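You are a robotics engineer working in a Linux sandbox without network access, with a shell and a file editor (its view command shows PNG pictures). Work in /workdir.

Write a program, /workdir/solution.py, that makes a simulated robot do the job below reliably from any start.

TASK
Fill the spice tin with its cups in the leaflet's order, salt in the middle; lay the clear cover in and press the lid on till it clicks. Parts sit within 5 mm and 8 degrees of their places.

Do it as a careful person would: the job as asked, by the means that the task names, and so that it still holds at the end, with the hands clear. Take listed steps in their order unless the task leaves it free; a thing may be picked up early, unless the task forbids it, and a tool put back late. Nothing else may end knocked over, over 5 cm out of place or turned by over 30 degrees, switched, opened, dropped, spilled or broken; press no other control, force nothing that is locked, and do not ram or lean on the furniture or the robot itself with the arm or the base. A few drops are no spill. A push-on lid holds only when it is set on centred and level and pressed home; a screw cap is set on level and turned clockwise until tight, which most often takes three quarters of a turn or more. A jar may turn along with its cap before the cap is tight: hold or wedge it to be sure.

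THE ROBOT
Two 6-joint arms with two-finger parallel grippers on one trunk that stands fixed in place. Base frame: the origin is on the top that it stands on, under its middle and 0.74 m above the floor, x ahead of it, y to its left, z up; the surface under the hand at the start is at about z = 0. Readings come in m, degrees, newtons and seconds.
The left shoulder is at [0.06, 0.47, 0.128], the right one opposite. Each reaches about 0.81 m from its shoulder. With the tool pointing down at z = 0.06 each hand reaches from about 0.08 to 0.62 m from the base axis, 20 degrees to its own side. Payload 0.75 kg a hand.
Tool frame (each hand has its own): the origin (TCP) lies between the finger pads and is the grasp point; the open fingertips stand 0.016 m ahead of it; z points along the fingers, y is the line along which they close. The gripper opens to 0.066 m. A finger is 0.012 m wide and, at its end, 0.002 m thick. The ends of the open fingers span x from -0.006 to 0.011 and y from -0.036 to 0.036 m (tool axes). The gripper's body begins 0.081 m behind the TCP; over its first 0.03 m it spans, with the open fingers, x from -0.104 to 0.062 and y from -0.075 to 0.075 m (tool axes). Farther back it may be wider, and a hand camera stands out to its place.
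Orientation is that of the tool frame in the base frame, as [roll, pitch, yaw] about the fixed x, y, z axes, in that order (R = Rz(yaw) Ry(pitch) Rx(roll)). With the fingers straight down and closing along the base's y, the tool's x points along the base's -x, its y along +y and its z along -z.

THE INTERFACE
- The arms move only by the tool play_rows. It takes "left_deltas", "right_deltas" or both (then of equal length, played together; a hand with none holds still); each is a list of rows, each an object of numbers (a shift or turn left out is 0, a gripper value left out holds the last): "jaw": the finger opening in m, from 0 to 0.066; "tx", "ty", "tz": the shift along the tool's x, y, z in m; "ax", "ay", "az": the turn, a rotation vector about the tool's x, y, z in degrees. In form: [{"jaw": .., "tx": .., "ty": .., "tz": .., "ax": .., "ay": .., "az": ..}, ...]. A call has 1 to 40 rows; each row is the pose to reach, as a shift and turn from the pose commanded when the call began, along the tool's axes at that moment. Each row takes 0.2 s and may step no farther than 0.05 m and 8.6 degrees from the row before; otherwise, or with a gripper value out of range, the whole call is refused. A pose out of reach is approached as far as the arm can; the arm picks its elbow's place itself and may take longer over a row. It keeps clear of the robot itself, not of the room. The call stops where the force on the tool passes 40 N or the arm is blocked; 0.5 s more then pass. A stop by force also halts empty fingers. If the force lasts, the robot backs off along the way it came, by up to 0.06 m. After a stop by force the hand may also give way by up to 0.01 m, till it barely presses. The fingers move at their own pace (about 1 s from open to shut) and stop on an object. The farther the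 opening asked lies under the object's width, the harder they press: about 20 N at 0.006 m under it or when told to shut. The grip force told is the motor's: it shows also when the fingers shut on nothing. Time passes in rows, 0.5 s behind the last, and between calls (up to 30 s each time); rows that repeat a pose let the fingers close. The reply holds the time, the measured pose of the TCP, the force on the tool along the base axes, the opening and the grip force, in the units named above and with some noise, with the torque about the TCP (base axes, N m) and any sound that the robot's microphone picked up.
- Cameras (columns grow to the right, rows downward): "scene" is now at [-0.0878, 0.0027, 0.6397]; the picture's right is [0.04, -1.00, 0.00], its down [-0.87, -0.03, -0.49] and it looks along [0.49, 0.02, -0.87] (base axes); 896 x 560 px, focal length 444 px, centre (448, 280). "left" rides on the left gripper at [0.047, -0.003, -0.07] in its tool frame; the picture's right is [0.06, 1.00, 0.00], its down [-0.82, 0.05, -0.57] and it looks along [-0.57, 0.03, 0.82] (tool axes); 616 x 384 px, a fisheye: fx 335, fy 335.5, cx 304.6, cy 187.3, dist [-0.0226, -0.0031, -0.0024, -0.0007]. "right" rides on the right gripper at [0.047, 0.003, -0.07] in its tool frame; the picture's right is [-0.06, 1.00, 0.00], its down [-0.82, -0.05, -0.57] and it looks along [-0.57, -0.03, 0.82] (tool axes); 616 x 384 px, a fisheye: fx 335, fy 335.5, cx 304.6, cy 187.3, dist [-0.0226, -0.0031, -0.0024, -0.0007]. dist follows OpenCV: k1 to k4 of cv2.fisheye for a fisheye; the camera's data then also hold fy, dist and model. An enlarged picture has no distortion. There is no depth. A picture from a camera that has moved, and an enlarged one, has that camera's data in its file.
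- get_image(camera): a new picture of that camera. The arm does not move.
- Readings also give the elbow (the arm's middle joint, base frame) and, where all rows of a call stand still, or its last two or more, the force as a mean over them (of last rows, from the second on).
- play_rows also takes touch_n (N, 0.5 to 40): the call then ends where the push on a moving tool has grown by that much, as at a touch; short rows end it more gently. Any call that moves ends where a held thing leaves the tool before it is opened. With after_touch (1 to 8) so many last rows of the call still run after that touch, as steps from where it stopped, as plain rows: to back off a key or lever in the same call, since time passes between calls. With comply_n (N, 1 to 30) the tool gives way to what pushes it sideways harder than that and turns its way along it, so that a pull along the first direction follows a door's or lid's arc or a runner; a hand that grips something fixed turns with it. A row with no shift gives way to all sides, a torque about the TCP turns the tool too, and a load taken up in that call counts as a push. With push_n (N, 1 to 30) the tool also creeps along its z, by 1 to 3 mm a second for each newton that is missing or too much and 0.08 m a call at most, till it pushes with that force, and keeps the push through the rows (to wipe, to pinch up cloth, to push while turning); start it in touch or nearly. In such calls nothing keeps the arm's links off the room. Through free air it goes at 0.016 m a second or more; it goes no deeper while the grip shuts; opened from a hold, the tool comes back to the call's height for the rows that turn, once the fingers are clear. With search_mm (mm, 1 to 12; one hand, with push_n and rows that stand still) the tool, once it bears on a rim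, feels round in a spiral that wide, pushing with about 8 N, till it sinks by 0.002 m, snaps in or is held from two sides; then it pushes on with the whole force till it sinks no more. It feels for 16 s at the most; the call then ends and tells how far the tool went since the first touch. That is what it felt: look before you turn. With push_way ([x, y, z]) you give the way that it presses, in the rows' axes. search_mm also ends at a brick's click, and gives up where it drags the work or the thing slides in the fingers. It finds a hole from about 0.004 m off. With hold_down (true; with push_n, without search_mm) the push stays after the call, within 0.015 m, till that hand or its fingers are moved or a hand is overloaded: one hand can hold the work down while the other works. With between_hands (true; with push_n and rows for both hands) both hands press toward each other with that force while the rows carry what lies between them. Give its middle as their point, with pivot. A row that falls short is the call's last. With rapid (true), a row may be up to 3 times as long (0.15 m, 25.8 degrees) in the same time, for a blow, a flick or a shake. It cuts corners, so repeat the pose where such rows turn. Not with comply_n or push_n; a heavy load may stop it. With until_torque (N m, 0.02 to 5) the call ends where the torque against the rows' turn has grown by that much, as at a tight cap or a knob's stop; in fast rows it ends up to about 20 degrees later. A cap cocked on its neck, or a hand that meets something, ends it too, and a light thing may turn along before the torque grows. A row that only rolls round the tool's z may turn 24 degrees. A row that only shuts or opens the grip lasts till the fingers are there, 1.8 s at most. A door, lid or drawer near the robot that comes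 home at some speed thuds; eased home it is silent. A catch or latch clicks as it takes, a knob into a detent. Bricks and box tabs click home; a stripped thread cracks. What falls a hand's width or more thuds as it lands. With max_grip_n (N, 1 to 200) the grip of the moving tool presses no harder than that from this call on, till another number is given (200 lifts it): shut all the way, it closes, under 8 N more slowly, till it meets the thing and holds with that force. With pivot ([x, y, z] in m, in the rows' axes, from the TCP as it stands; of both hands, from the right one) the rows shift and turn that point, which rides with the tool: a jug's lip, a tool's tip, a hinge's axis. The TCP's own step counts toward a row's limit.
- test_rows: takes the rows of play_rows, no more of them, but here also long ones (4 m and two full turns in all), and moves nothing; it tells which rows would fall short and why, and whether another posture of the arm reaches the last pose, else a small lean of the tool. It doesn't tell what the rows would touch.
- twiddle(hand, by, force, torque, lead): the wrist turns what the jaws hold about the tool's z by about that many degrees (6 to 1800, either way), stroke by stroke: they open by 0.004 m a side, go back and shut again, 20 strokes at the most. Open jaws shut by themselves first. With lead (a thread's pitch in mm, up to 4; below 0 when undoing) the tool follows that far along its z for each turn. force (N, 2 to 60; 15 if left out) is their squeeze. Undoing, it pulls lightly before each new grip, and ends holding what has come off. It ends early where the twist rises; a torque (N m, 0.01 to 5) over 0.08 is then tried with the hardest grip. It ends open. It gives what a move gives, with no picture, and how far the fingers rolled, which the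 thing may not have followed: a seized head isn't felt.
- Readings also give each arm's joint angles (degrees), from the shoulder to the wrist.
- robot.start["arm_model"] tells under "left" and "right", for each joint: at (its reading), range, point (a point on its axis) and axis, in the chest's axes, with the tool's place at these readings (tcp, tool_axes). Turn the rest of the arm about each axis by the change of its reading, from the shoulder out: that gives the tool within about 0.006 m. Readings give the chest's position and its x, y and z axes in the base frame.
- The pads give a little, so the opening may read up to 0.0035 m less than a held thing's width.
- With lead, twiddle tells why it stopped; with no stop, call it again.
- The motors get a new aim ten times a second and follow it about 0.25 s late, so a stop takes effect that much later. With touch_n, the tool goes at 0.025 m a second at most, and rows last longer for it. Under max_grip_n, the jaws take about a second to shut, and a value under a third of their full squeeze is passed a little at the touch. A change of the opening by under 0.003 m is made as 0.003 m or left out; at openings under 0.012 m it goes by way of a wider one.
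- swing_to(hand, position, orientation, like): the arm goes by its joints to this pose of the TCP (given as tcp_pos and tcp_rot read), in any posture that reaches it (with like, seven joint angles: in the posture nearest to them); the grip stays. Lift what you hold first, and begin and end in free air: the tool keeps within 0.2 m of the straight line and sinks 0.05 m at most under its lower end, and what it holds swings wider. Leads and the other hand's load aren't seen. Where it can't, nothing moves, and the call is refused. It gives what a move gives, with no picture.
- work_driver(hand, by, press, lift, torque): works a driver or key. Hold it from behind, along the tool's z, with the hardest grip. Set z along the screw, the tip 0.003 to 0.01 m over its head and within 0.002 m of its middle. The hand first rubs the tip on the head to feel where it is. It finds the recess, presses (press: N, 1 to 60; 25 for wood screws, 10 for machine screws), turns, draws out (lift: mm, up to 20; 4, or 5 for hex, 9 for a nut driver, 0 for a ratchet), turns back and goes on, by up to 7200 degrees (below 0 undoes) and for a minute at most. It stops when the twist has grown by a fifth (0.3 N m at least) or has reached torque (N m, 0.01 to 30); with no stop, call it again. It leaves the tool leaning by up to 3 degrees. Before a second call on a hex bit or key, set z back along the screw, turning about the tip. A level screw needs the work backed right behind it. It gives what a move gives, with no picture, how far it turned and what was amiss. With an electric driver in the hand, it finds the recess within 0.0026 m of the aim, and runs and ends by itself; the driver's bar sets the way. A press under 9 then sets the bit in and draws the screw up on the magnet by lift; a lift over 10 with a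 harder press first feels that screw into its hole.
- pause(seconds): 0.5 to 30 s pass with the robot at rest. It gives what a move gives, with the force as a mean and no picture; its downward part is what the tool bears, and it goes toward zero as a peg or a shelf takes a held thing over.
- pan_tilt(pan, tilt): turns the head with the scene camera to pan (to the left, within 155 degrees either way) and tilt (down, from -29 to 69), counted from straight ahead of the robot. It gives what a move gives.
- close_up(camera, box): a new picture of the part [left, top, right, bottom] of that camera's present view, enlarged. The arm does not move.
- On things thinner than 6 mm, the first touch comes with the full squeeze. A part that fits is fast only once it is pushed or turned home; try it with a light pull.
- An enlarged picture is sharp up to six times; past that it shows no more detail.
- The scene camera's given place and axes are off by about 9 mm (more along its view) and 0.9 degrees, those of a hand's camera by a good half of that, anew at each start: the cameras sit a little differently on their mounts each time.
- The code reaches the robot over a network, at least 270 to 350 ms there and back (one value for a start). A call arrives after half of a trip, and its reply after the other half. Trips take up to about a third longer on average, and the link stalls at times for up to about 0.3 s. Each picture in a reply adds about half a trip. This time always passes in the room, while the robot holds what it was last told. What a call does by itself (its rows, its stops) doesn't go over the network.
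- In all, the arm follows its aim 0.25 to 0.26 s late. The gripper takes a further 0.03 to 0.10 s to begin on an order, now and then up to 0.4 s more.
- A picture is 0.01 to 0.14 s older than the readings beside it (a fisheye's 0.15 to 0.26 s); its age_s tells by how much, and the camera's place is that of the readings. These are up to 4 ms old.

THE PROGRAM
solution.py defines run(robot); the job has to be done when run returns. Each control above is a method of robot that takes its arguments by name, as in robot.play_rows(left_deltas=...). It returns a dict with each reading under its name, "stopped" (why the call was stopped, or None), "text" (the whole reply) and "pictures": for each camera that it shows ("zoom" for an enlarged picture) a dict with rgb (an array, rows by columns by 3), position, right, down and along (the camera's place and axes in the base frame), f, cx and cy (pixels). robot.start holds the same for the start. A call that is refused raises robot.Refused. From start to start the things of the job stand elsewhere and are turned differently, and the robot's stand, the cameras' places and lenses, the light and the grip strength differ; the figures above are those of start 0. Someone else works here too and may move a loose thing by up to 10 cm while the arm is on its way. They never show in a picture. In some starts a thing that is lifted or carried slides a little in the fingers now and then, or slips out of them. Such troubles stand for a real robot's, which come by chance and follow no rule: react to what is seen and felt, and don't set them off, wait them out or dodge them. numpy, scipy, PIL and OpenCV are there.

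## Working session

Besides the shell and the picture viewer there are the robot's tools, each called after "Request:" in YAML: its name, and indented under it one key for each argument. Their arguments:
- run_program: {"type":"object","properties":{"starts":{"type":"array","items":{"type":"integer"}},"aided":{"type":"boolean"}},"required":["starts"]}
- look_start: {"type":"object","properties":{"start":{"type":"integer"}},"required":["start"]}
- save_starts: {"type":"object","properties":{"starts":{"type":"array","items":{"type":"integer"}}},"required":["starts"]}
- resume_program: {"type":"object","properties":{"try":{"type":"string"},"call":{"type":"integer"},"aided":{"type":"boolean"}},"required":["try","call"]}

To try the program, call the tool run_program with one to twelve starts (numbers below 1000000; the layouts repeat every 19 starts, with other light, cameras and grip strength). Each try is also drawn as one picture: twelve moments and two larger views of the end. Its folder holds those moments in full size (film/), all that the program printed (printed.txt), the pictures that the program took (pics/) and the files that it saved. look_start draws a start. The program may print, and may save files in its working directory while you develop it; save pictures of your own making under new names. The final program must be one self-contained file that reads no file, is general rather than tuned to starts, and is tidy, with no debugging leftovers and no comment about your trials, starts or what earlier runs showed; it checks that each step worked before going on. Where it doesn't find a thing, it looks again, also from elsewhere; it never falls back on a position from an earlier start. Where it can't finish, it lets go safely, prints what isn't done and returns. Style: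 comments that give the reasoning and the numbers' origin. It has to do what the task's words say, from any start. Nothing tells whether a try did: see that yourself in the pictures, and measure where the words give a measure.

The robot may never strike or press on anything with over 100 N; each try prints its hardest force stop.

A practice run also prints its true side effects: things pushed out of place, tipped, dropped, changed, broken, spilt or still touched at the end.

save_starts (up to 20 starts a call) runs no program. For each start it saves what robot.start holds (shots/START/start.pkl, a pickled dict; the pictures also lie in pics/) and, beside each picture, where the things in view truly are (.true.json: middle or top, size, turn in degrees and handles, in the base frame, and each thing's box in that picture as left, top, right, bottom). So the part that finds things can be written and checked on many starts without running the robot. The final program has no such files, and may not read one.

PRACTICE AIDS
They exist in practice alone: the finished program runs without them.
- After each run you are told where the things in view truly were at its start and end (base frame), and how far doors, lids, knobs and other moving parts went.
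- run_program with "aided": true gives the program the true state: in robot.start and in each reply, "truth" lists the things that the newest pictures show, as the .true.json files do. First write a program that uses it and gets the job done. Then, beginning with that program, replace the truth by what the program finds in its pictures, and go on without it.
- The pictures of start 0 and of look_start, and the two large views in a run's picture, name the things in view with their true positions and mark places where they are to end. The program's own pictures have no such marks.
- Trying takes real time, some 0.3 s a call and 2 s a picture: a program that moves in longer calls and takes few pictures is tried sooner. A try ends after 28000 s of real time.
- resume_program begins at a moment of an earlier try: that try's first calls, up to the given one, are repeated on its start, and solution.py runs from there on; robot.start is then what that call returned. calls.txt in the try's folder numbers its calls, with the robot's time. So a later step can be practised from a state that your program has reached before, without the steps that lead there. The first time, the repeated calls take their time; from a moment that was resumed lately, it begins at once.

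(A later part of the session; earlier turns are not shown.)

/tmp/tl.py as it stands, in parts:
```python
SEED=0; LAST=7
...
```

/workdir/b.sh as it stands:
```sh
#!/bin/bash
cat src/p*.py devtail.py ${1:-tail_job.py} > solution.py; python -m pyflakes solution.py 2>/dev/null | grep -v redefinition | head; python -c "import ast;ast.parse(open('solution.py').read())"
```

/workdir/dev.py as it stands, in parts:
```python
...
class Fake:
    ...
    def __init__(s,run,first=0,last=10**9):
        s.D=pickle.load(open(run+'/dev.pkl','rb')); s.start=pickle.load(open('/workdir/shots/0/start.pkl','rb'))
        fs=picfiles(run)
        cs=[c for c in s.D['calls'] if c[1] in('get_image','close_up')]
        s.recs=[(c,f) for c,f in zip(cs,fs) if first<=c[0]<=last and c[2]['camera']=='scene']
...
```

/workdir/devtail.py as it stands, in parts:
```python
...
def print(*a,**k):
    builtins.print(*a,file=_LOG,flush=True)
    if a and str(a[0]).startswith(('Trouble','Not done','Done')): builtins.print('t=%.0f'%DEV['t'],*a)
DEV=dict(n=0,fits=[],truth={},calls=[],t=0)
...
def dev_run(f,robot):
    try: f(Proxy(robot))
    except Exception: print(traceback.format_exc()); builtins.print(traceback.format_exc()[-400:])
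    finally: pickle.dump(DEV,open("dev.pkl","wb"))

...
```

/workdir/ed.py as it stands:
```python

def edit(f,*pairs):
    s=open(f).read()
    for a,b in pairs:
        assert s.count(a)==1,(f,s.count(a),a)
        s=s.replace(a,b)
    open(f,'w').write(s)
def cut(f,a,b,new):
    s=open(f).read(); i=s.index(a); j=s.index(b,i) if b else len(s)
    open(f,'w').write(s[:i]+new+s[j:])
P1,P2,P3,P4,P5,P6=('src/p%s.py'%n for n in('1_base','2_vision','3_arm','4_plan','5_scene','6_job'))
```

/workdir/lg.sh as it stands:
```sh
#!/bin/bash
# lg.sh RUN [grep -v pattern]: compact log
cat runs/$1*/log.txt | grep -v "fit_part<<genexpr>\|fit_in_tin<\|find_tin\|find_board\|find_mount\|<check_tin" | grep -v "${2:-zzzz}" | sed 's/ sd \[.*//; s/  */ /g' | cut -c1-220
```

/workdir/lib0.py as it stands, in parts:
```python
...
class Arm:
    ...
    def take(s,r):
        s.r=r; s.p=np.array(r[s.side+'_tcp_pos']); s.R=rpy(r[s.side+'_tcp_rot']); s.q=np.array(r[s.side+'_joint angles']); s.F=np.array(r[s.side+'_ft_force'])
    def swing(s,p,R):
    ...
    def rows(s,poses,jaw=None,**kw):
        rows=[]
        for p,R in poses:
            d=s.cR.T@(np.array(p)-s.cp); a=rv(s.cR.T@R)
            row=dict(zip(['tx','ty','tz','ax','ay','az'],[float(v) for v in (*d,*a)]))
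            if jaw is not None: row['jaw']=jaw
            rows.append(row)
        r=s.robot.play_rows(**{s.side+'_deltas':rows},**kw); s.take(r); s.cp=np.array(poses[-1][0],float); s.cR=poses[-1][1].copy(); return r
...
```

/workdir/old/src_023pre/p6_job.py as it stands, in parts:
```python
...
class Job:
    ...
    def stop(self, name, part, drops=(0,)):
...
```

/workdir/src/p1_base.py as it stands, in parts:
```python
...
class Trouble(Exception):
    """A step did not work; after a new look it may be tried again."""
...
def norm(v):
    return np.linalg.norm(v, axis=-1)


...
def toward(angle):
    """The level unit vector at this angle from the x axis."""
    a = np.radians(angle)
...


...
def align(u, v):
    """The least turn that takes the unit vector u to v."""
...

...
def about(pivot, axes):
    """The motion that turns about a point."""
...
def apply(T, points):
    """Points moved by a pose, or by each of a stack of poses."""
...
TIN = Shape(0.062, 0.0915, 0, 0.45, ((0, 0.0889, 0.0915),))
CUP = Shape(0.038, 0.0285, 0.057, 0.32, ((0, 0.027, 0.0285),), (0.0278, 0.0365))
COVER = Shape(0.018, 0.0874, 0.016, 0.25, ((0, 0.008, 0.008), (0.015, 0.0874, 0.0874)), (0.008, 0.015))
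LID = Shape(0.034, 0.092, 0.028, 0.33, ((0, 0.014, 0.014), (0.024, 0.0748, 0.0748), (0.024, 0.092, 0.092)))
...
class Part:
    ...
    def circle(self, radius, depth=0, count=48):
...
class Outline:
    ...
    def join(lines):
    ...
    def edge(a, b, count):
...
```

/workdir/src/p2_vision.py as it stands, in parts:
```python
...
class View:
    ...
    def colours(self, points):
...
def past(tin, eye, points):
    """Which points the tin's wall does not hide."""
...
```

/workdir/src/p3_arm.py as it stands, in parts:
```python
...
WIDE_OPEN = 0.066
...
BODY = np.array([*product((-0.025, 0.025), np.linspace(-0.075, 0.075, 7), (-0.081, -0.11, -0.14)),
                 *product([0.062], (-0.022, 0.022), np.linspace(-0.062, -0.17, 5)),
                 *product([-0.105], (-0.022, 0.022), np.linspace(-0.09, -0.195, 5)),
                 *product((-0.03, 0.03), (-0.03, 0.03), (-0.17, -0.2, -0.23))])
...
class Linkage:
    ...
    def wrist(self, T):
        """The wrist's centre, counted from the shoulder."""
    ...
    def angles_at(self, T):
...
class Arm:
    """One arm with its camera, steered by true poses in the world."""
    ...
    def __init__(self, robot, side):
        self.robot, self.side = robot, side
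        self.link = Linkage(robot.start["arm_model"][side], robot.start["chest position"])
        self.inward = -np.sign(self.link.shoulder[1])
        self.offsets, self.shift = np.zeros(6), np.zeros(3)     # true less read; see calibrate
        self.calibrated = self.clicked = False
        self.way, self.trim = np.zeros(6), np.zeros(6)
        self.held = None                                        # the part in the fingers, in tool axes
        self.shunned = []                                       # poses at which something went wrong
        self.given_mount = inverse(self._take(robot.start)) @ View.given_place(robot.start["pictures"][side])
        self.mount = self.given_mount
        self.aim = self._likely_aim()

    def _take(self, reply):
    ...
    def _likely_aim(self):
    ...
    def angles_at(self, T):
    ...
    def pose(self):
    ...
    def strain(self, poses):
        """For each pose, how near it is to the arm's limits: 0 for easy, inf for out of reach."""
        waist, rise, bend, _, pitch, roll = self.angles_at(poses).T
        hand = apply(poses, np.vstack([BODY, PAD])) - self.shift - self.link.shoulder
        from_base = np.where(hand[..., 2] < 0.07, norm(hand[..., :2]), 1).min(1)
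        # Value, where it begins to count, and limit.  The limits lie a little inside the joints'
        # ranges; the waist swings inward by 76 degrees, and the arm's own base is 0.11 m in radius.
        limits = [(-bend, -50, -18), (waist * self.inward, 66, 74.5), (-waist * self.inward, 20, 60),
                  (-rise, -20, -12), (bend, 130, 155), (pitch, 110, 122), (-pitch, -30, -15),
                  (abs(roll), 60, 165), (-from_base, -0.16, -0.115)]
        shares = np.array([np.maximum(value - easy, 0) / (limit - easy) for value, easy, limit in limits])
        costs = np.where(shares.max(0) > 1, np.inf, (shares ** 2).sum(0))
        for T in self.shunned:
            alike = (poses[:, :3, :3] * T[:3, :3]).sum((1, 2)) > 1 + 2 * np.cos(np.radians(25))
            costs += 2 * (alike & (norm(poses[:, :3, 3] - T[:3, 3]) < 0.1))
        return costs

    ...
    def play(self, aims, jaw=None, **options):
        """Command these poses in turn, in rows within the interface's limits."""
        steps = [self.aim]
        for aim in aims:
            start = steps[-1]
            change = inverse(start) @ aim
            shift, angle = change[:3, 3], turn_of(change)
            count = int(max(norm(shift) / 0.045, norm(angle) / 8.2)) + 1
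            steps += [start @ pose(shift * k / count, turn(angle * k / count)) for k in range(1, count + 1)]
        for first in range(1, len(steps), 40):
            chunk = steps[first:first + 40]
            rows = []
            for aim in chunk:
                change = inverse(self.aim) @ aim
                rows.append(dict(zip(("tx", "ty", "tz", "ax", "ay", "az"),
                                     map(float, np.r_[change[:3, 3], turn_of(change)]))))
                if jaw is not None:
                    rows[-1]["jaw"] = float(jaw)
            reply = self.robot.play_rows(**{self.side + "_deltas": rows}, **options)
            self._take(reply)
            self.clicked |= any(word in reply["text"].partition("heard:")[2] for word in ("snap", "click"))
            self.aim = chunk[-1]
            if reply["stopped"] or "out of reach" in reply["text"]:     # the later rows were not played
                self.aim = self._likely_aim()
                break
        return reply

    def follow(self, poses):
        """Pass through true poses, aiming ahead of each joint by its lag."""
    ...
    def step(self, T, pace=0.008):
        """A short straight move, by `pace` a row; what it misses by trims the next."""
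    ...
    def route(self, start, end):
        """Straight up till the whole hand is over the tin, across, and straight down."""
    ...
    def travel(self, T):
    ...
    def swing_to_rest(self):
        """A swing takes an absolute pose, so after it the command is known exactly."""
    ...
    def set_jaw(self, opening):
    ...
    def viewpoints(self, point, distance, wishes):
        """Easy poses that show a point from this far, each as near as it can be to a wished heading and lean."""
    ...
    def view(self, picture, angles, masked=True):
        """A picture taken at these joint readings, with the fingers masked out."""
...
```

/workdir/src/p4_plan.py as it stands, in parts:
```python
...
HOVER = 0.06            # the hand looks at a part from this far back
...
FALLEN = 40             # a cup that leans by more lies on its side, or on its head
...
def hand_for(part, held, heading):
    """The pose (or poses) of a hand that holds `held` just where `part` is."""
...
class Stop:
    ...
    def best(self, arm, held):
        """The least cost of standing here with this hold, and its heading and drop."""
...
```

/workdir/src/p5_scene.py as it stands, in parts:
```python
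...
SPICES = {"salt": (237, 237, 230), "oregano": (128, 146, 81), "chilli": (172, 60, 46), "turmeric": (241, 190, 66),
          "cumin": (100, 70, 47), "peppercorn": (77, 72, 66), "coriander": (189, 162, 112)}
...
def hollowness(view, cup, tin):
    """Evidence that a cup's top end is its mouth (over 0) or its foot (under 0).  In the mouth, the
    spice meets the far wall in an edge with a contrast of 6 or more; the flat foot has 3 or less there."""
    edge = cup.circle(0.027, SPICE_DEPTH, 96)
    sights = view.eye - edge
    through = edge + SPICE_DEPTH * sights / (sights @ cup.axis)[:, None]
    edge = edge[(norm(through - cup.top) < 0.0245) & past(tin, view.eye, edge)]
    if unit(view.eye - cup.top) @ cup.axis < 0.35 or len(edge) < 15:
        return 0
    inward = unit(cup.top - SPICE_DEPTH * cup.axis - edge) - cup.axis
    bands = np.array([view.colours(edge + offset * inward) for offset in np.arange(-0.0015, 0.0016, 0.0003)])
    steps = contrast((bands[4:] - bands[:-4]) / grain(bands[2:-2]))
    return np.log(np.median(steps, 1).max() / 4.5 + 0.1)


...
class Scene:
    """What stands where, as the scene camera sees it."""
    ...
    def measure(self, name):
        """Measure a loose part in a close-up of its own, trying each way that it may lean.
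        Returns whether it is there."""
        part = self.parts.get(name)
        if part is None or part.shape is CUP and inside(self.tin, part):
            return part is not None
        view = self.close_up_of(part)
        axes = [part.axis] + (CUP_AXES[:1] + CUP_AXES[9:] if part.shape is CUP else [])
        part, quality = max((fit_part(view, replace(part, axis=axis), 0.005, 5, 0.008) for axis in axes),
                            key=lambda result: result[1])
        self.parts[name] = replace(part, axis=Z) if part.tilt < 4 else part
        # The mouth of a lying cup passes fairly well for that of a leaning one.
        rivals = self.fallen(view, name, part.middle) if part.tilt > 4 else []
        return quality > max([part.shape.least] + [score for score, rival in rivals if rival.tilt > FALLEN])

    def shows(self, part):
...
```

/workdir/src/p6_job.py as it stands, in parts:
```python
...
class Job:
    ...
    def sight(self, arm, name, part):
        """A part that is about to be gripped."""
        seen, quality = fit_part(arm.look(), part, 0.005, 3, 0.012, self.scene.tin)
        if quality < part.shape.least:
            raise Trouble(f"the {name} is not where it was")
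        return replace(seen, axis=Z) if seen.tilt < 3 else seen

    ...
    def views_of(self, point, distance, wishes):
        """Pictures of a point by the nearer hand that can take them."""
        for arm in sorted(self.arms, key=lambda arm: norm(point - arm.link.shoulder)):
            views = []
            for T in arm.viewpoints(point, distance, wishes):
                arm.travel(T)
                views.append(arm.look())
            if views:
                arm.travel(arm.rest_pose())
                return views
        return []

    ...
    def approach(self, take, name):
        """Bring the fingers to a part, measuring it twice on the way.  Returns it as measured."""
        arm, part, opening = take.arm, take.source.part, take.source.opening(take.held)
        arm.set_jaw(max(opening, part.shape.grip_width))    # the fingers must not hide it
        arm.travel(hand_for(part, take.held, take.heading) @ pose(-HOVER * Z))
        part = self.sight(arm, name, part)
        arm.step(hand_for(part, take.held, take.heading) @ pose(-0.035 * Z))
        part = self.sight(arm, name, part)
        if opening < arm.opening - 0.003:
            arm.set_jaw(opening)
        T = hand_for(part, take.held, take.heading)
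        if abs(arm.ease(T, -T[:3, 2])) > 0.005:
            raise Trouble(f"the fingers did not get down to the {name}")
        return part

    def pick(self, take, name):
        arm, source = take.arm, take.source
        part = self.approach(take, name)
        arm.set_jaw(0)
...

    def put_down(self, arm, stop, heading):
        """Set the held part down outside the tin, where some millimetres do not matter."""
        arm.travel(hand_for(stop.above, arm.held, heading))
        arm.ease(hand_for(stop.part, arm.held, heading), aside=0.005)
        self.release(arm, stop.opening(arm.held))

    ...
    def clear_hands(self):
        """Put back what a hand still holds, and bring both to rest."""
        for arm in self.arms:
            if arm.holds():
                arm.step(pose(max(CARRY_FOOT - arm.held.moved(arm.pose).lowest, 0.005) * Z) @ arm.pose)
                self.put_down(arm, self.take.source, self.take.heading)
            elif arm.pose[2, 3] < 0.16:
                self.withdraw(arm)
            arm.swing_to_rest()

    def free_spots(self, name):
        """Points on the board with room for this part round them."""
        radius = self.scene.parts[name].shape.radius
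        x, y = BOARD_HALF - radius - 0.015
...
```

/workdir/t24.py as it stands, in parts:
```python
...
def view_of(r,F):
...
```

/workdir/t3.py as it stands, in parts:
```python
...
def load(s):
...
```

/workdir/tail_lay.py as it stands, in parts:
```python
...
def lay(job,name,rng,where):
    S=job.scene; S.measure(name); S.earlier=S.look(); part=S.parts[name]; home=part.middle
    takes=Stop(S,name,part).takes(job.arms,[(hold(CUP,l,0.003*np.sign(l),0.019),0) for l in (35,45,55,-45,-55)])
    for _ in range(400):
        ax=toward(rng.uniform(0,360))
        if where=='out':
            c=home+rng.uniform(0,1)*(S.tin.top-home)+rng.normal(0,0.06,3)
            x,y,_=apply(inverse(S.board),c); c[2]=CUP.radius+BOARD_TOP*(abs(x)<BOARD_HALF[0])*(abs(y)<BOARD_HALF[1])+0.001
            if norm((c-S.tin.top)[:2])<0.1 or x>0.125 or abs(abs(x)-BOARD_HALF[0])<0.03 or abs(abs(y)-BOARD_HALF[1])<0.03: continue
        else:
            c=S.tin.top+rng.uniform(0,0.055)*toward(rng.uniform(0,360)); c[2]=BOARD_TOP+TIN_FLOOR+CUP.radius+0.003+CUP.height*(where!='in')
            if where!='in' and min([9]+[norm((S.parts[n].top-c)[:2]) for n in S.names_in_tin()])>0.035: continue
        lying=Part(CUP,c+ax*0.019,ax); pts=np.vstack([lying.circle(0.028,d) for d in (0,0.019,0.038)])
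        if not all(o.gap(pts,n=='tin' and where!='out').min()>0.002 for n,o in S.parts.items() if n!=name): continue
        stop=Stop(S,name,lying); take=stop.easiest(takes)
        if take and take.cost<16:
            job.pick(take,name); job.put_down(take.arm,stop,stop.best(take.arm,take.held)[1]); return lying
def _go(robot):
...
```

View /workdir/pics/a.png

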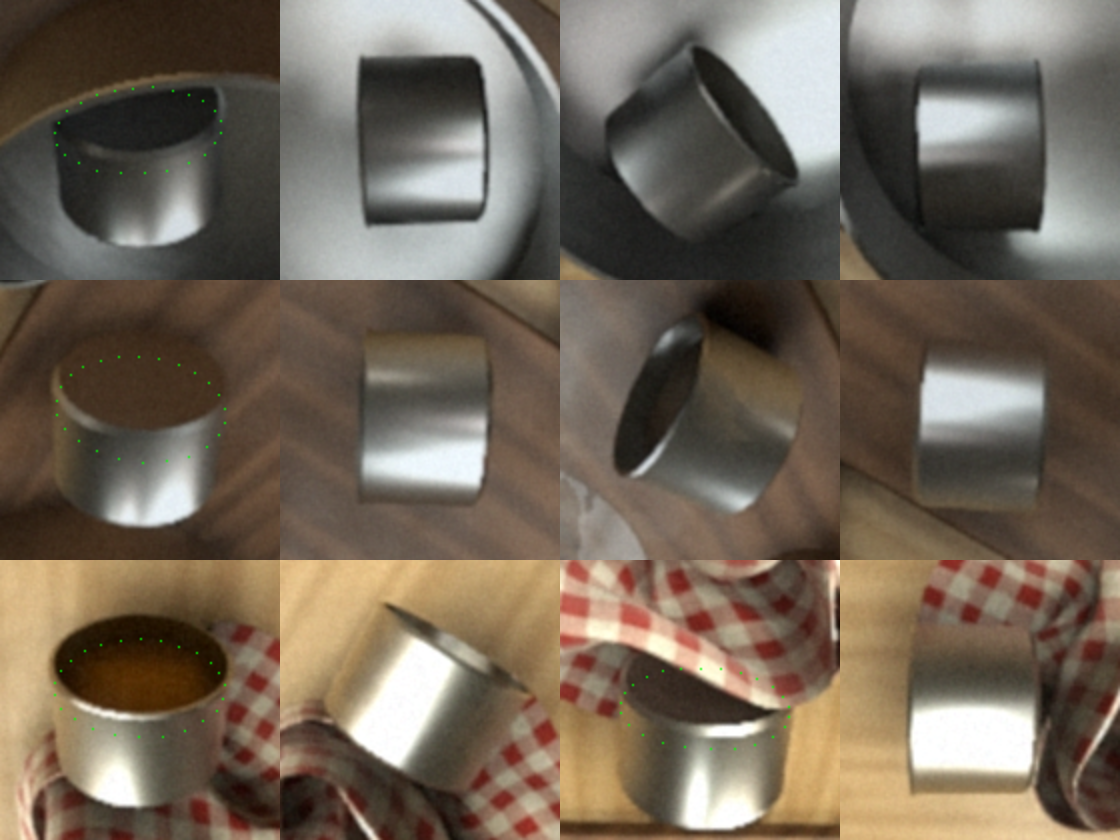

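```bash
cd /workdir; rm -f pics/a.png; python - <<'E'
import pickle,glob
for r in sorted(glob.glob('runs/029*')):
    D=pickle.load(open(r+'/dev.pkl','rb')); print(r,[(k[:4],v['tilt']) for k,v in D['truth'].items() if 'cup' in k and v['tilt']])
E
./lg.sh 029_start70 "step\|fallen\|CAL\|TRUE\|SEEN\|sight_place\|mouth_first" | sed -n '/LAY oreg/,$p' | grep -v "measure" | cut -c1-150 | head -80;  python t24.py 'runs/029*' 11 14 15 17 18 >/dev/null
```

```text
runs/029_start66 []
runs/029_start67 []
runs/029_start68 []
runs/029_start69 []
runs/029_start70 [('turm', 24), ('oreg', 180)]
runs/029_start71 []
LAY oregano in
 fit 156_right fit_part<sight q 0.59 shift [5.3 2.3 3.1] turn [-0.1 0.8 0. ]
 fit 158_right fit_part<sight q 0.64 shift [ 0.3 -0.4 0.2] turn [-0.1 -0. 0. ]
 fit 164_right check_hold<_c q 0.67 shift [0.6 0.3 1. ] turn [ 0.8 -0.6 0.3]
 held oregano [14.9 -0.4 -5.4] axis [41. -0.8] op 0.0541
PUT right [ 0.212 -0.025 0.048] [0.99 0.12 0. ] held axis [ 0.72 -0.01 -0.7 ]
FILL oregano
MOUTH found [ 0.211 -0.032 0.044] [0.99 0.1 0.07] known [ 0.212 -0.025 0.048] [0.99 0.12 0. ] views 4
 fit 208_right fit_part<sight q 0.37 shift [0.7 2. 0.3] turn [-0.3 3.2 0.3]
 fit 210_right fit_part<sight q 0.38 shift [ 0.6 0.3 -0.8] turn [-0.2 1.7 0.4]
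PUT right [ 0.19 -0.121 0.036] [0. 0. 1.] held axis [ 0.71 -0. -0.7 ]
FILL oregano
MOUTH found [ 0.155 -0.27 0.042] [-0.84 0.54 0.01] known [ 0.212 -0.025 0.048] [0.99 0.12 0. ] views 4
 fit 283_right fit_part<sight q 0.43 shift [ 3.2 -4.2 -1.1] turn [-1.7 -2.6 -0.9]
 fit 285_right fit_part<sight q 0.43 shift [0.6 0. 0.3] turn [-0. -0. -0.2]
FILL oregano
Trouble: the oregano was not found
FILL oregano
 fit 451_right fit_part<sight q 0.39 shift [ 2.9 7.7 19.3] turn [-2.9 0.1 0. ]
 fit 453_right fit_part<sight q 0.36 shift [-0.2 0.1 0.1] turn [-3.3 0.5 0. ]
 fit 460_right check_hold<_c q 0.32 shift [ 0.7 -0.9 1.4] turn [ 0.7 -0.2 -1. ]
 held oregano [ 2.3 -0.4 1.1] axis [-14.5 0.9] op 0.0548
 fit 463_right check_hold<_c q 0.35 shift [-0.4 -0.6 -0.8] turn [-0.4 0.5 0.3]
 held oregano [ 3. -0. 1.8] axis [-14.9 0.3] op 0.0541
 fit 467_right check_hold<_c q 0.31 shift [-0.1 -0.3 0.3] turn [-0.3 0. 0.7]
 fit 469_right check_hold<_c q 0.31 shift [-0.1 -0.3 0.3] turn [-0.3 0.2 1.4]
Trouble: the oregano does not sit in the fingers as it should
PUT right [ 0.095 -0.242 0. ] [0. 0. 1.] held axis [-0.26 0.01 -0.97]
FILL oregano
MOUTH found [ 0.094 -0.238 0.015] [-0.04 0.05 -1. ] known [ 0.095 -0.242 0. ] [0. 0. 1.] views 4
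 fit 511_right fit_part<sight q 0.52 shift [-0.3 -0.8 7.3] turn [-3.9 -0.4 0.1]
 [503] right hand out of reach, approached as far as the arm can: row 7 (row 7: joint 6 at its end (1 is at the shoulder); short by 0.001 m and 4.0 de
 fit 513_right fit_part<sight q 0.48 shift [ 0.8 -0.2 -0.2] turn [-0.3 -0.8 0. ]
 [505] right hand out of reach, approached as far as the arm can: row 1 (row 1: joint 6 at its end (1 is at the shoulder); short by 0.004 m and 3.0 de
 [506] right hand out of reach, approached as far as the arm can: row 1 (row 1: joint 6 at its end (1 is at the shoulder); short by 0.005 m and 3.0 de
 [507] right hand out of reach, approached as far as the arm can: row 1 (row 1: joint 6 at its end (1 is at the shoulder); short by 0.005 m and 3.0 de
Trouble: the fingers did not get down to the oregano
FILL oregano
MOUTH found [ 0.094 -0.238 0.014] [ 0.03 -0.06 1. ] known [ 0.095 -0.242 0. ] [0. 0. 1.] views 4
 fit 550_right fit_part<sight q 0.85 shift [-1.2 1.6 2.5] turn [-0.6 -1.2 0. ]
 fit 552_right fit_part<sight q 0.72 shift [ 0.8 -0.2 0.4] turn [-0.8 1.6 0. ]
 fit 558_right check_hold<_c q 0.40 shift [ 0.3 -0.7 1.7] turn [-0.2 2.3 -0. ]
 held oregano [ 6.8 -0.1 -6.8] axis [12.5 0.2] op 0.0543
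FILL oregano
MOUTH found [ 0.094 -0.139 0.016] [-0.11 -0.01 -0.99] known [ 0.095 -0.242 0. ] [0. 0. 1.] views 4
 fit 663_right fit_part<sight q 0.58 shift [5.6 2.6 5.7] turn [ 2. -5.4 -0.2]
 [653] right hand out of reach, approached as far as the arm can: row 3 (row 3: the arm would meet the robot's body; short by 0.003 m and 4.0 degrees)
 fit 665_right fit_part<sight q 0.57 shift [ 0.1 -0.5 -0.1] turn [-0. -0.4 -0. ]
 [655] right hand out of reach, approached as far as the arm can: row 1 (row 1: the arm can't take that pose from this posture; short by 0.009 m and 4
 [656] right hand out of reach, approached as far as the arm can: row 1 (row 1: the arm can't take that pose from this posture; short by 0.008 m and 4
 [657] right hand out of reach, approached as far as the arm can: row 1 (row 1: the arm can't take that pose from this posture; short by 0.008 m and 4
Trouble: the fingers did not get down to the oregano
FILL oregano
MOUTH found [ 0.096 -0.139 0.018] [ 0.04 -0.05 -1. ] known [ 0.095 -0.242 0. ] [0. 0. 1.] views 4
 fit 704_right fit_part<sight q 0.52 shift [0. 3.1 3.5] turn [ 3.5 4.2 -0.1]
 fit 706_right fit_part<sight q 0.51 shift [-0.6 -0.8 0.3] turn [-1.5 0.3 0. ]
 [695] right hand out of reach, approached as far as the arm can: row 11 (row 11: the arm would meet the robot's body; short by 0.003 m and 6.0 degree
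 [696] right hand out of reach, approached as far as the arm can: row 1 (row 1: the arm would meet the robot's body; short by 0.008 m and 5.0 degrees)
 [697] right hand out of reach, approached as far as the arm can: row 1 (row 1: the arm would meet the robot's body; short by 0.008 m and 5.0 degrees)
 [698] right hand out of reach, approached as far as the arm can: row 1 (row 1: the arm would meet the robot's body; short by 0.008 m and 5.0 degrees)
Trouble: the fingers did not get down to the oregano
```

View /workdir/pics/a.png

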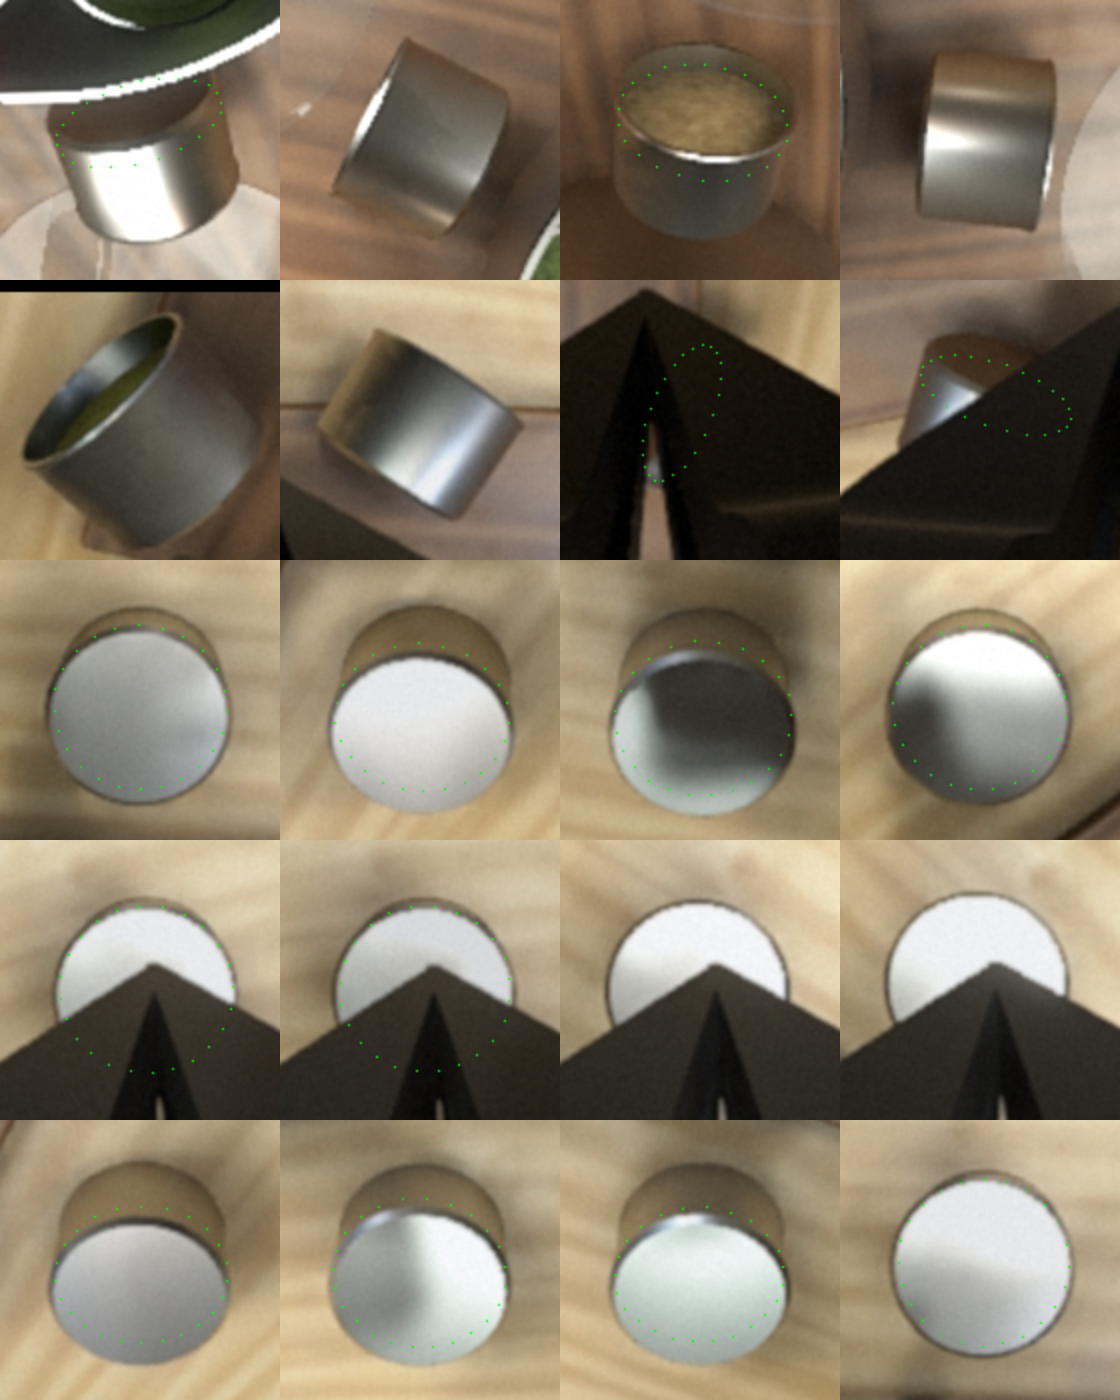

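```bash
cd /workdir; python - <<'E'
from dev import *
st=pickle.load(open('shots/0/start.pkl','rb')); print(st['arm_model']['right']['range'])
class R: start=st
A={s:Arm(R,s) for s in('left','right')}
for r in sorted(glob.glob('runs/02[5-9]*')):
    if not os.path.exists(r+'/dev.pkl'): continue
    D=pickle.load(open(r+'/dev.pkl','rb')); last=-9
    for n,name,kw,rep in D['calls']:
        if name=='play_rows' and 'out of reach' in rep['text']:
            s=[k for k in kw if 'deltas' in k][0].split('_')[0]; a=A[s]; T=a._take(rep)
            if n>last+3:
                P=apply(T,BODY); w=a.link.wrist(T)+a.link.shoulder
                print(r[5:],n,s,rep[s+'_joint angles'],a.angles.round(0),'tcp',T[:3,3].round(3),'wrist',w.round(3),'minr %.3f'%norm(P[:,:2]).min(),rep['text'].split('out of reach')[1][45:110].replace('\n',' '))
            last=n
E
cat > t25.py <<'E'
from t24 import *
# hollowness in the scene camera's own close-ups of cups
res=[]
for r in sorted(sum((glob.glob(p) for p in sys.argv[1:]),[])):
    D=pickle.load(open(r+'/dev.pkl','rb')); by={}
    for F in D['fits']:
        if F['who']=='fit_part<<genexpr>' and 'zoom' in F['tag'] and (F['tag'] not in by or F['q']>by[F['tag']]['q']): by[F['tag']]=F
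    for t,F in by.items():
        P=apply(F['motion'],F['outline'][0][:96]); c=P.mean(0)
        if abs(norm(P-c).mean()-0.02775)>0.001: continue
        ax=np.linalg.svd(P-c)[2][2]; ax*=np.sign(ax[2]); cup=Part(CUP,c,ax); V,rgb=view_of(r,F)
        far=Part(TIN,np.array([9,9,-1.]),Z)
        res.append((hollowness(V,cup,far),r[5:],t,F['q'],cup.tilt,np.median(V.colours(cup.circle(0.01,0.009)),0).round(),cup))
res.sort(key=lambda e:e[0]); print(len(res),np.percentile([e[0] for e in res],[0,2,5,10,25,50,100]))
for e in res[:14]: print('%.2f %s %s q%.2f t%.0f'%e[:5],e[5])
E
python t25.py 'runs/02[5789]*'
```

```text
[[-175.0, 175.0], [-104.0, 70.0], [0.0, 0.0], [2.0, 178.0], [-175.0, 175.0], [-105.0, 126.0], [-175.0, 175.0]]
026_start47 400 right [31.8, 8.6, 0.0, 107.2, 6.5, 32.5, -175.0] [  32.   70.   96.    6.   33. -175.] tcp [ 0.461 -0.208  0.116] wrist [ 0.378 -0.273  0.285] minr 0.401 ow 37: joint 6 at its end (1 is at the shoulder); short by 0.006 
029_start67 215 left [67.9, -11.4, 0.0, 127.7, -15.6, 31.5, -174.5] [-68.  90. 116.  16.  32. 174.] tcp [0.228 0.132 0.136] wrist [0.161 0.221 0.301] minr 0.183 w 8: joint 6 at its end (1 is at the shoulder); short by 0.002 m 
029_start69 308 left [65.3, -8.9, 0.0, 128.9, 27.6, 22.7, -175.1] [-65.  88. 118. -28.  23. 175.] tcp [0.194 0.094 0.132] wrist [0.174 0.223 0.284] minr 0.162 ow 20: joint 6 at its end (1 is at the shoulder); short by 0.003 
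029_start70 503 right [67.7, 18.7, 0.0, 109.2, 8.7, 94.8, -175.2] [  68.   60.   98.    9.   95. -175.] tcp [ 0.129 -0.222  0.064] wrist [ 0.208 -0.11   0.209] minr 0.156 w 7: joint 6 at its end (1 is at the shoulder); short by 0.001 m 
029_start70 653 right [76.3, -19.6, 0.0, 157.9, 104.9, 7.7, -105.7] [  76.   98.  147.  106.    8. -106.] tcp [ 0.104 -0.18   0.063] wrist [ 0.097 -0.32   0.207] minr 0.192 w 3: the arm would meet the robot's body; short by 0.003 m and 4.
029_start70 695 right [76.5, 36.0, 0.0, 83.9, 8.1, 104.7, -172.5] [  77.   43.   73.    8.  105. -172.] tcp [ 0.114 -0.128  0.046] wrist [0.173 0.001 0.186] minr 0.081 ow 11: the arm would meet the robot's body; short by 0.003 m and 
029_start71 196 right [33.3, 5.8, 0.0, 114.3, 36.1, 17.0, -175.6] [  33.   73.  103.   36.   17. -176.] tcp [ 0.451 -0.172  0.133] wrist [ 0.352 -0.278  0.27 ] minr 0.354 ow 28: joint 6 at its end (1 is at the shoulder); short by 0.012 
029_start71 287 right [76.7, 24.3, 0.0, 87.0, -24.3, 105.6, 155.1] [ 77.  54.  76. -24. 106. 155.] tcp [ 0.216 -0.154  0.124] wrist [ 0.165 -0.025  0.268] minr 0.124 w 2: the arm would meet the robot's body; short by 0.015 m and 0.
222 [-1.2796 -0.1844  0.6658  0.8886  1.0691  1.2465  1.9748]
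-1.28 029_start70 493_zoom q0.31 t3 [115. 116. 109.]
-1.26 029_start70 447_zoom q0.35 t0 [114. 116. 108.]
-1.23 029_start70 306_zoom q0.30 t5 [115. 116. 109.]
-1.18 029_start70 533_zoom q0.30 t3 [114. 116. 109.]
-0.32 029_start70 077_zoom q0.29 t28 [91. 91. 84.]
0.00 027_start57 096_zoom q0.56 t21 [156. 170.  96.]
0.00 027_start57 225_zoom q0.71 t22 [72. 63. 56.]
0.00 028_start54 069_zoom q0.63 t20 [109. 116.  58.]
0.00 029_start68 071_zoom q0.59 t27 [124. 130.  63.]
0.57 025_start43 259_zoom q0.53 t0 [192. 158. 106.]
0.59 029_start66 323_zoom q0.53 t0 [171. 145. 100.]
0.66 028_start65 068_zoom q0.54 t0 [125. 130.  67.]
0.72 029_start66 088_zoom q0.71 t0 [134. 154.  87.]
0.78 025_start40 069_zoom q0.64 t0 [142. 149.  79.]
```

```bash
cd /workdir; ./lg.sh 029_start66 "fallen" | grep -B22 -A8 "did not get down" | cut -c1-170; echo; ./lg.sh 029_start69 "fallen" | grep -B14 "has slipped out" | cut -c1-170
```

```text
 fit 246_right sight_place<lower q 0.49 shift [ 1.4 -0.2 2.4] turn [-0.6 0.1 0.8]
 step[245] z 104.8 err r,t,z [0.3 0. 0.4] rot [-0. -0.3 0.1] way [ 1. -1. -1.] trim [-0.02 -0.13 -0.13] bend 52
 step[246] z 90.8 err r,t,z [ 0.5 0.4 -1.9] rot [-0.1 -0.1 0.1] way [ 0. -1. 1.] trim [-0.05 -0.06 -0.08] bend 53
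 step[247] z 79.5 err r,t,z [0.9 0. 0.7] rot [-0.1 -0. -0.1] way [-1. -1. 1.] trim [-0.01 0.04 0.17] bend 54
 step[248] z 67.9 err r,t,z [0.3 0.2 0.4] rot [-0.1 -0. -0.1] way [-0. -1. 1.] trim [-0.02 0.06 0.26] bend 56
 step[249] z 61.6 err r,t,z [ 0.4 0.7 -0.3] rot [ 0.1 0. -0.1] way [-0. -1. 1.] trim [-0.04 0.14 0.37] bend 56
 step[250] z 59.2 err r,t,z [ 0. 0.5 -0.1] rot [ 0.1 -0.1 0.2] way [-0. -1. 1.] trim [-0.06 0.11 0.31] bend 57
 step[252] z 84.7 err r,t,z [0.7 0.8 2.4] rot [ 0.1 -0.2 -0. ] way [ 1. -1. -1.] trim [-0.03 0.05 0.21] bend 50
 step[253] z 118.8 err r,t,z [-0.1 1.2 1.7] rot [ 0.1 -0.2 0.3] way [ 1. -1. -1.] trim [-0.1 -0.1 0.17] bend 40
 TRUE tin [ 0.32 -0.054 0.043] | salt r1 a-135.0 z35 t0 | turm r60 a-31.3 z35 t0 | chil r61 a30.8 z35 t0 | oreg r59 a91.9 z35 t0 | cumi r60 a-91.9 z35 t0
 SEEN salt r1.6 a-152.1 z54.0 t0 | oreg r60.4 a91.9 z54.0 t0 | chil r60.5 a30.9 z54.0 t0 | turm r59.4 a-31.4 z54.0 t0 | cumi r60.1 a-92.6 z54.0 t0
FILL peppercorn
 fit 262_right fit_part<sight q 0.52 shift [ 2.2 -4.3 -1.9] turn [-0.7 -0.4 0. ]
 step[261] z 72.3 err r,t,z [0.1 0.1 0. ] rot [-0.1 -0.1 -0. ] way [ 1. -1. 1.] trim [-0.03 -0.04 -0.06] bend 56
 fit 264_right fit_part<sight q 0.50 shift [ 0.3 -0.1 0.3] turn [-0.7 -0.1 0. ]
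 step[263] z 49.9 err r,t,z [-0.7 0.4 -0.4] rot [-0.1 0.1 0. ] way [ 1. -1. 1.] trim [-0.09 -0.07 -0.13] bend 56
 step[264] z 44.1 err r,t,z [ 0.1 -0.4 0.5] rot [-0. 0.2 0.1] way [ 1. -1. -1.] trim [-0.06 -0.01 0.2 ] bend 55
 step[265] z 40.9 err r,t,z [ 1.1 -0.3 0. ] rot [ 0. -0.3 -0. ] way [ 1. -1. 1.] trim [-0.05 0.04 0.07] bend 56
 step[266] z 40.0 err r,t,z [-1.2 -0.3 -0.9] rot [-0.1 0.5 0.1] way [ 0. -1. 1.] trim [0.01 0.13 0.17] bend 55
 step[267] z 38.9 err r,t,z [-1.5 -0.2 -2. ] rot [-0. 0.6 0.1] way [ 0. -1. 1.] trim [0.02 0.26 0.23] bend 56
 step[268] z 38.6 err r,t,z [-0.1 -0.6 -2.3] rot [-0.2 0.1 0. ] way [ 0. -1. 1.] trim [0.03 0.39 0.21] bend 56
 step[269] z 35.6 err r,t,z [-2.7 -0.5 -5.4] rot [-0.2 0.7 0. ] way [ 0. -1. 1.] trim [ 0.02 0.52 -0.1 ] bend 56
Trouble: the fingers did not get down to the peppercorn
 step[271] z 57.8 err r,t,z [-0.3 -0.4 -0.6] rot [-0.2 -0.1 0.1] way [-1. 1. 1.] trim [-0. -0.07 -0.28] bend 57
 step[272] z 88.6 err r,t,z [-0.2 -1. -1. ] rot [-0.1 0.3 -0. ] way [-1. 1. -1.] trim [0.03 0.07 0.17] bend 56
FILL peppercorn
 fit 290_right fit_part<sight q 0.47 shift [ 2.4 -4.3 -2.2] turn [-1.1 -0.2 0. ]
 step[288] z 67.6 err r,t,z [0.4 0.4 0.7] rot [-0.1 0. -0. ] way [ 1. -1. -1.] trim [-0.06 0. 0.11] bend 73
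 fit 292_right fit_part<sight q 0.49 shift [ 0.4 -0.3 0.6] turn [-1. -0.1 0. ]
 step[290] z 46.6 err r,t,z [ 0. -0.3 0.3] rot [-0. -0. 0.3] way [ 1. -1. -1.] trim [-0.02 0.02 0.18] bend 72
 step[291] z 40.5 err r,t,z [0. 0.1 0.5] rot [-0.1 -0.3 -0.1] way [ 1. -1. -1.] trim [-0.05 -0.08 0.02] bend 72

 step[330] z 67.3 err r,t,z [-8.5 1.3 -9.5] rot [0. 2.2 0.3] way [1. 1. 1.] trim [0.52 0.21 0.66] bend 129
 step[331] z 92.1 err r,t,z [-3.3 -0.3 -3.7] rot [0. 1. 0.1] way [1. 1. 1.] trim [0.6 0.29 0.49] bend 130
FILL peppercorn
 fit 355_right fit_part<sight q 0.71 shift [ 4.4 1.6 -8.2] turn [-1.4 0.1 0. ]
 step[351] z 64.2 err r,t,z [0.2 0.4 1.4] rot [-0.1 -0.3 0.2] way [ 1. -1. 1.] trim [-0.06 -0.13 -0.06] bend 52
 fit 357_right fit_part<sight q 0.74 shift [-0.9 -0.3 9.6] turn [ 0.9 -0.2 0. ]
 step[353] z 47.7 err r,t,z [0.4 0.3 1.5] rot [-0.2 -0.3 0.3] way [ 1. -1. 1.] trim [-0.12 -0.25 -0.07] bend 54
 step[354] z 41.4 err r,t,z [0.2 0.5 0.1] rot [ 0.2 -0.1 -0.1] way [ 0. -1. 1.] trim [ 0.01 -0.26 -0.11] bend 55
 step[355] z 35.6 err r,t,z [-0.6 0.1 -3.1] rot [-0.2 0.4 -0.1] way [ 1. -1. 1.] trim [-0.05 -0.06 -0.08] bend 55
 step[356] z 35.5 err r,t,z [-1. -0.4 -3.2] rot [-0.1 0.5 0. ] way [-1. 1. 1.] trim [ 0.01 0.23 -0.04] bend 55
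 step[357] z 40.2 err r,t,z [ 0.5 -0.7 1.5] rot [-0. -0.3 -0.1] way [-0. 1. 1.] trim [ 0.05 0.11 -0.07] bend 55
 step[359] z 65.7 err r,t,z [ 0.2 -0.3 -0.1] rot [-0.1 0.2 -0.3] way [-0. 1. -1.] trim [0.04 0.19 0.14] bend 52
 fit 365_right check_hold<_c q 0.05 shift [-5. 2.3 -2.7] turn [ 0.2 0.5 -0. ]
 [361] stopped in row 1 (right hand): the held thing left the tool; the commanded pose is now the measured one
Trouble: the peppercorn has slipped out of the fingers
```

```bash
cd /workdir; python - <<'E'
from ed import *
edit(P6,("""        if quality < part.shape.least:
            raise Trouble(f"the {name} is not where it was")
""","""        if quality < part.shape.least - 0.07 * (part.tilt > FALLEN):    # its sides mirror what lies behind
            raise Trouble(f"the {name} is not where it was")
"""),
("""        arm.travel(hand_for(part, take.held, take.heading) @ pose(-HOVER * Z))
        part = self.sight(arm, name, part)
        arm.step(hand_for(part, take.held, take.heading) @ pose(-0.035 * Z))
        part = self.sight(arm, name, part)
        if opening < arm.opening - 0.003:
            arm.set_jaw(opening)
        T = hand_for(part, take.held, take.heading)
""","""        T = hand_for(part, take.held, take.heading)
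        for move, back in ((arm.travel, HOVER), (arm.step, 0.035)):
            move(T @ pose(-back * Z))
            seen = self.sight(arm, name, part)
            part, T = seen, pose(seen.top - part.top) @ about(part.top, align(part.axis, seen.axis)) @ T
        if opening < arm.opening - 0.003:
            arm.set_jaw(opening)
"""),
("""    def put_down(self, arm, stop, heading):
        \"\"\"Set the held part down outside the tin, where some millimetres do not matter.\"\"\"
""","""    def put_down(self, arm, stop, planned_heading):
        \"\"\"Set the held part down for the time being; some millimetres do not matter.\"\"\"
        cost, heading, _ = stop.best(arm, arm.held)
        heading = heading if np.isfinite(cost) else planned_heading
"""),
("""            arm.swing_to_rest()

    def free""","""            arm.swing_to_rest()
            if arm.opening < 0.04:      # shut fingers would hide what the camera looks at
                arm.set_jaw(WIDE_OPEN)

    def free"""),
)
edit(P5,("""    edge = edge[(norm(through - cup.top) < 0.0245) & past(tin, view.eye, edge)]""",
"""    edge = edge[(norm(through - cup.top) < 0.0245) & past(tin, view.eye, edge - 0.006 * Z)]   # well clear of rims"""),
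("""        return quality > max([part.shape.least] + [score for score, rival in rivals if rival.tilt > FALLEN])
""","""        on_its_head = part.shape is CUP and hollowness(view, part, self.tin) < -0.5
        return not on_its_head and quality > max([part.shape.least] + [
            score for score, rival in rivals if rival.tilt > FALLEN])
"""),
("Returns whether it is there.","Returns whether it stands there, the right way up."))
edit(P3,("""        waist, rise, bend, _, pitch, roll = self.angles_at(poses).T
""","""        waist, rise, bend, _, pitch, roll = self.angles_at(poses).T
        roll = abs(roll) + 6 / np.maximum(toward(pitch)[:, 1], 0.2)     # a straight wrist rolls far for a slight turn
"""),("(abs(roll), 60, 165)","(roll, 66, 171)"))
E
grep -n "arm.opening < 0.04" -B10 src/p6_job.py | head -30; sed -i 's/job.put_down(take.arm,stop,stop.best(take.arm,take.held)\[1\])/job.put_down(take.arm,stop,stop.best(take.arm,take.held)[1])/' tail_lay.py; (echo "SEED=1; LAST=7"; cat tail_lay.py) > /tmp/tl.py; ./b.sh /tmp/tl.py; python t24.py 'runs/029*' | head -3
```

```text
189-
190-    def clear_hands(self):
191-        """Put back what a hand still holds, and bring both to rest."""
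192-        for arm in self.arms:
193-            if arm.holds():
194-                arm.step(pose(max(CARRY_FOOT - arm.held.moved(arm.pose).lowest, 0.005) * Z) @ arm.pose)
195-                self.put_down(arm, self.take.source, self.take.heading)
196-            elif arm.pose[2, 3] < 0.16:
197-                self.withdraw(arm)
198-            arm.swing_to_rest()
199:            if arm.opening < 0.04:      # shut fingers would hide what the camera looks at
0 67 (mouth foot)  0.00  1.46 |  0.00  0.00 |  0.00  0.00 |  0.00  0.00
1 67 (mouth foot) -0.60  0.00 |  0.00  0.00 |  0.00  0.00 |  0.00  0.00
2 67 (mouth foot) -0.76  0.00 |  0.00  0.00 |  0.00  0.00 |  0.00  0.00
```

```bash
cd /workdir; python - <<'E'
from ed import *
edit(P6,("""            if arm.opening < 0.04:      # shut fingers would hide what the camera looks at
                arm.set_jaw(WIDE_OPEN)
""",""),
("""            views = []
            for T in arm.viewpoints(point, distance, wishes):
""","""            views = []
            if arm.opening < 0.06:      # the fingers would hide it
                arm.set_jaw(WIDE_OPEN)
            for T in arm.viewpoints(point, distance, wishes):
"""))
E
cat > tail_drop.py <<'E'
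_tr=Arm.travel
RNG={}
def _travel(arm,T):
    rng=RNG['r']
    if arm.held is not None and DEV.get('drops',0)<MAXDROPS and norm((arm.pose-T)[:2,3])>0.05 and rng.random()<(PCUP if arm.held.shape is CUP else PBIG):
        DEV['drops']=DEV.get('drops',0)+1
        arm.trim=np.zeros(6); R=arm.route(arm.pose,T); k=int(len(R)*rng.uniform(0.35,1)); kind={CUP:'cup',LID:'lid',COVER:'cover'}[arm.held.shape]
        f=arm.robot.play_rows
        def pr(**kw):
            key=arm.side+'_deltas'; rows=kw[key]
            for r in rows[min(max(k-2,0),len(rows)-1):]: r['jaw']=min(WIDE_OPEN,arm.opening+0.012)
            kw[key]=rows[:k+2]; return f(**kw)
        arm.robot.play_rows=pr
        try: arm.follow(R[:38])
        except Trouble: pass
        finally: del arm.robot.play_rows
        arm.aim=arm._likely_aim(); arm.play([arm.aim]*3,jaw=arm.opening+0.004 if arm.opening<0.06 else WIDE_OPEN); arm.held=None
        RNG['dropped']=True
        raise Trouble('test drop of %s %d'%(kind,DEV['drops']))
    _tr(arm,T)
Arm.travel=_travel
_sv=Scene.survey
def _survey(s):
    _sv(s)
    if RNG.pop('dropped',0):
        T=DEV['truth']; c=np.array(T['round spice tin']['centre']); o=[]
        for n,t in T.items():
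            if ('cup' in n or 'cover' in n or 'lid' in n) and (t['tilt']>5 or t['centre'][2]>0.04 or norm((np.array(t['centre'])-c)[:2])<0.09 and 'cup' not in n):
                o.append('%s r%.0f z%.0f t%d'%(n[:9],1e3*norm((np.array(t['centre'])-c)[:2]),1e3*t['centre'][2],t['tilt']))
        builtins.print('    ',', '.join(o),'| unseen:',[n for n in [*SPICES,'lid','cover'] if n not in s.parts])
Scene.survey=_survey
_run=run
def run(robot):
    RNG['r']=np.random.default_rng(int(abs(robot.start['left_tcp_pos'][0])*1e4)+SEED)
    dev_run(_run,robot)
E
(echo "SEED=1; MAXDROPS=6; PCUP=0.35; PBIG=0.5"; cat tail_drop.py) > /tmp/td.py; ./b.sh /tmp/td.py
```

```text
(no output)
```

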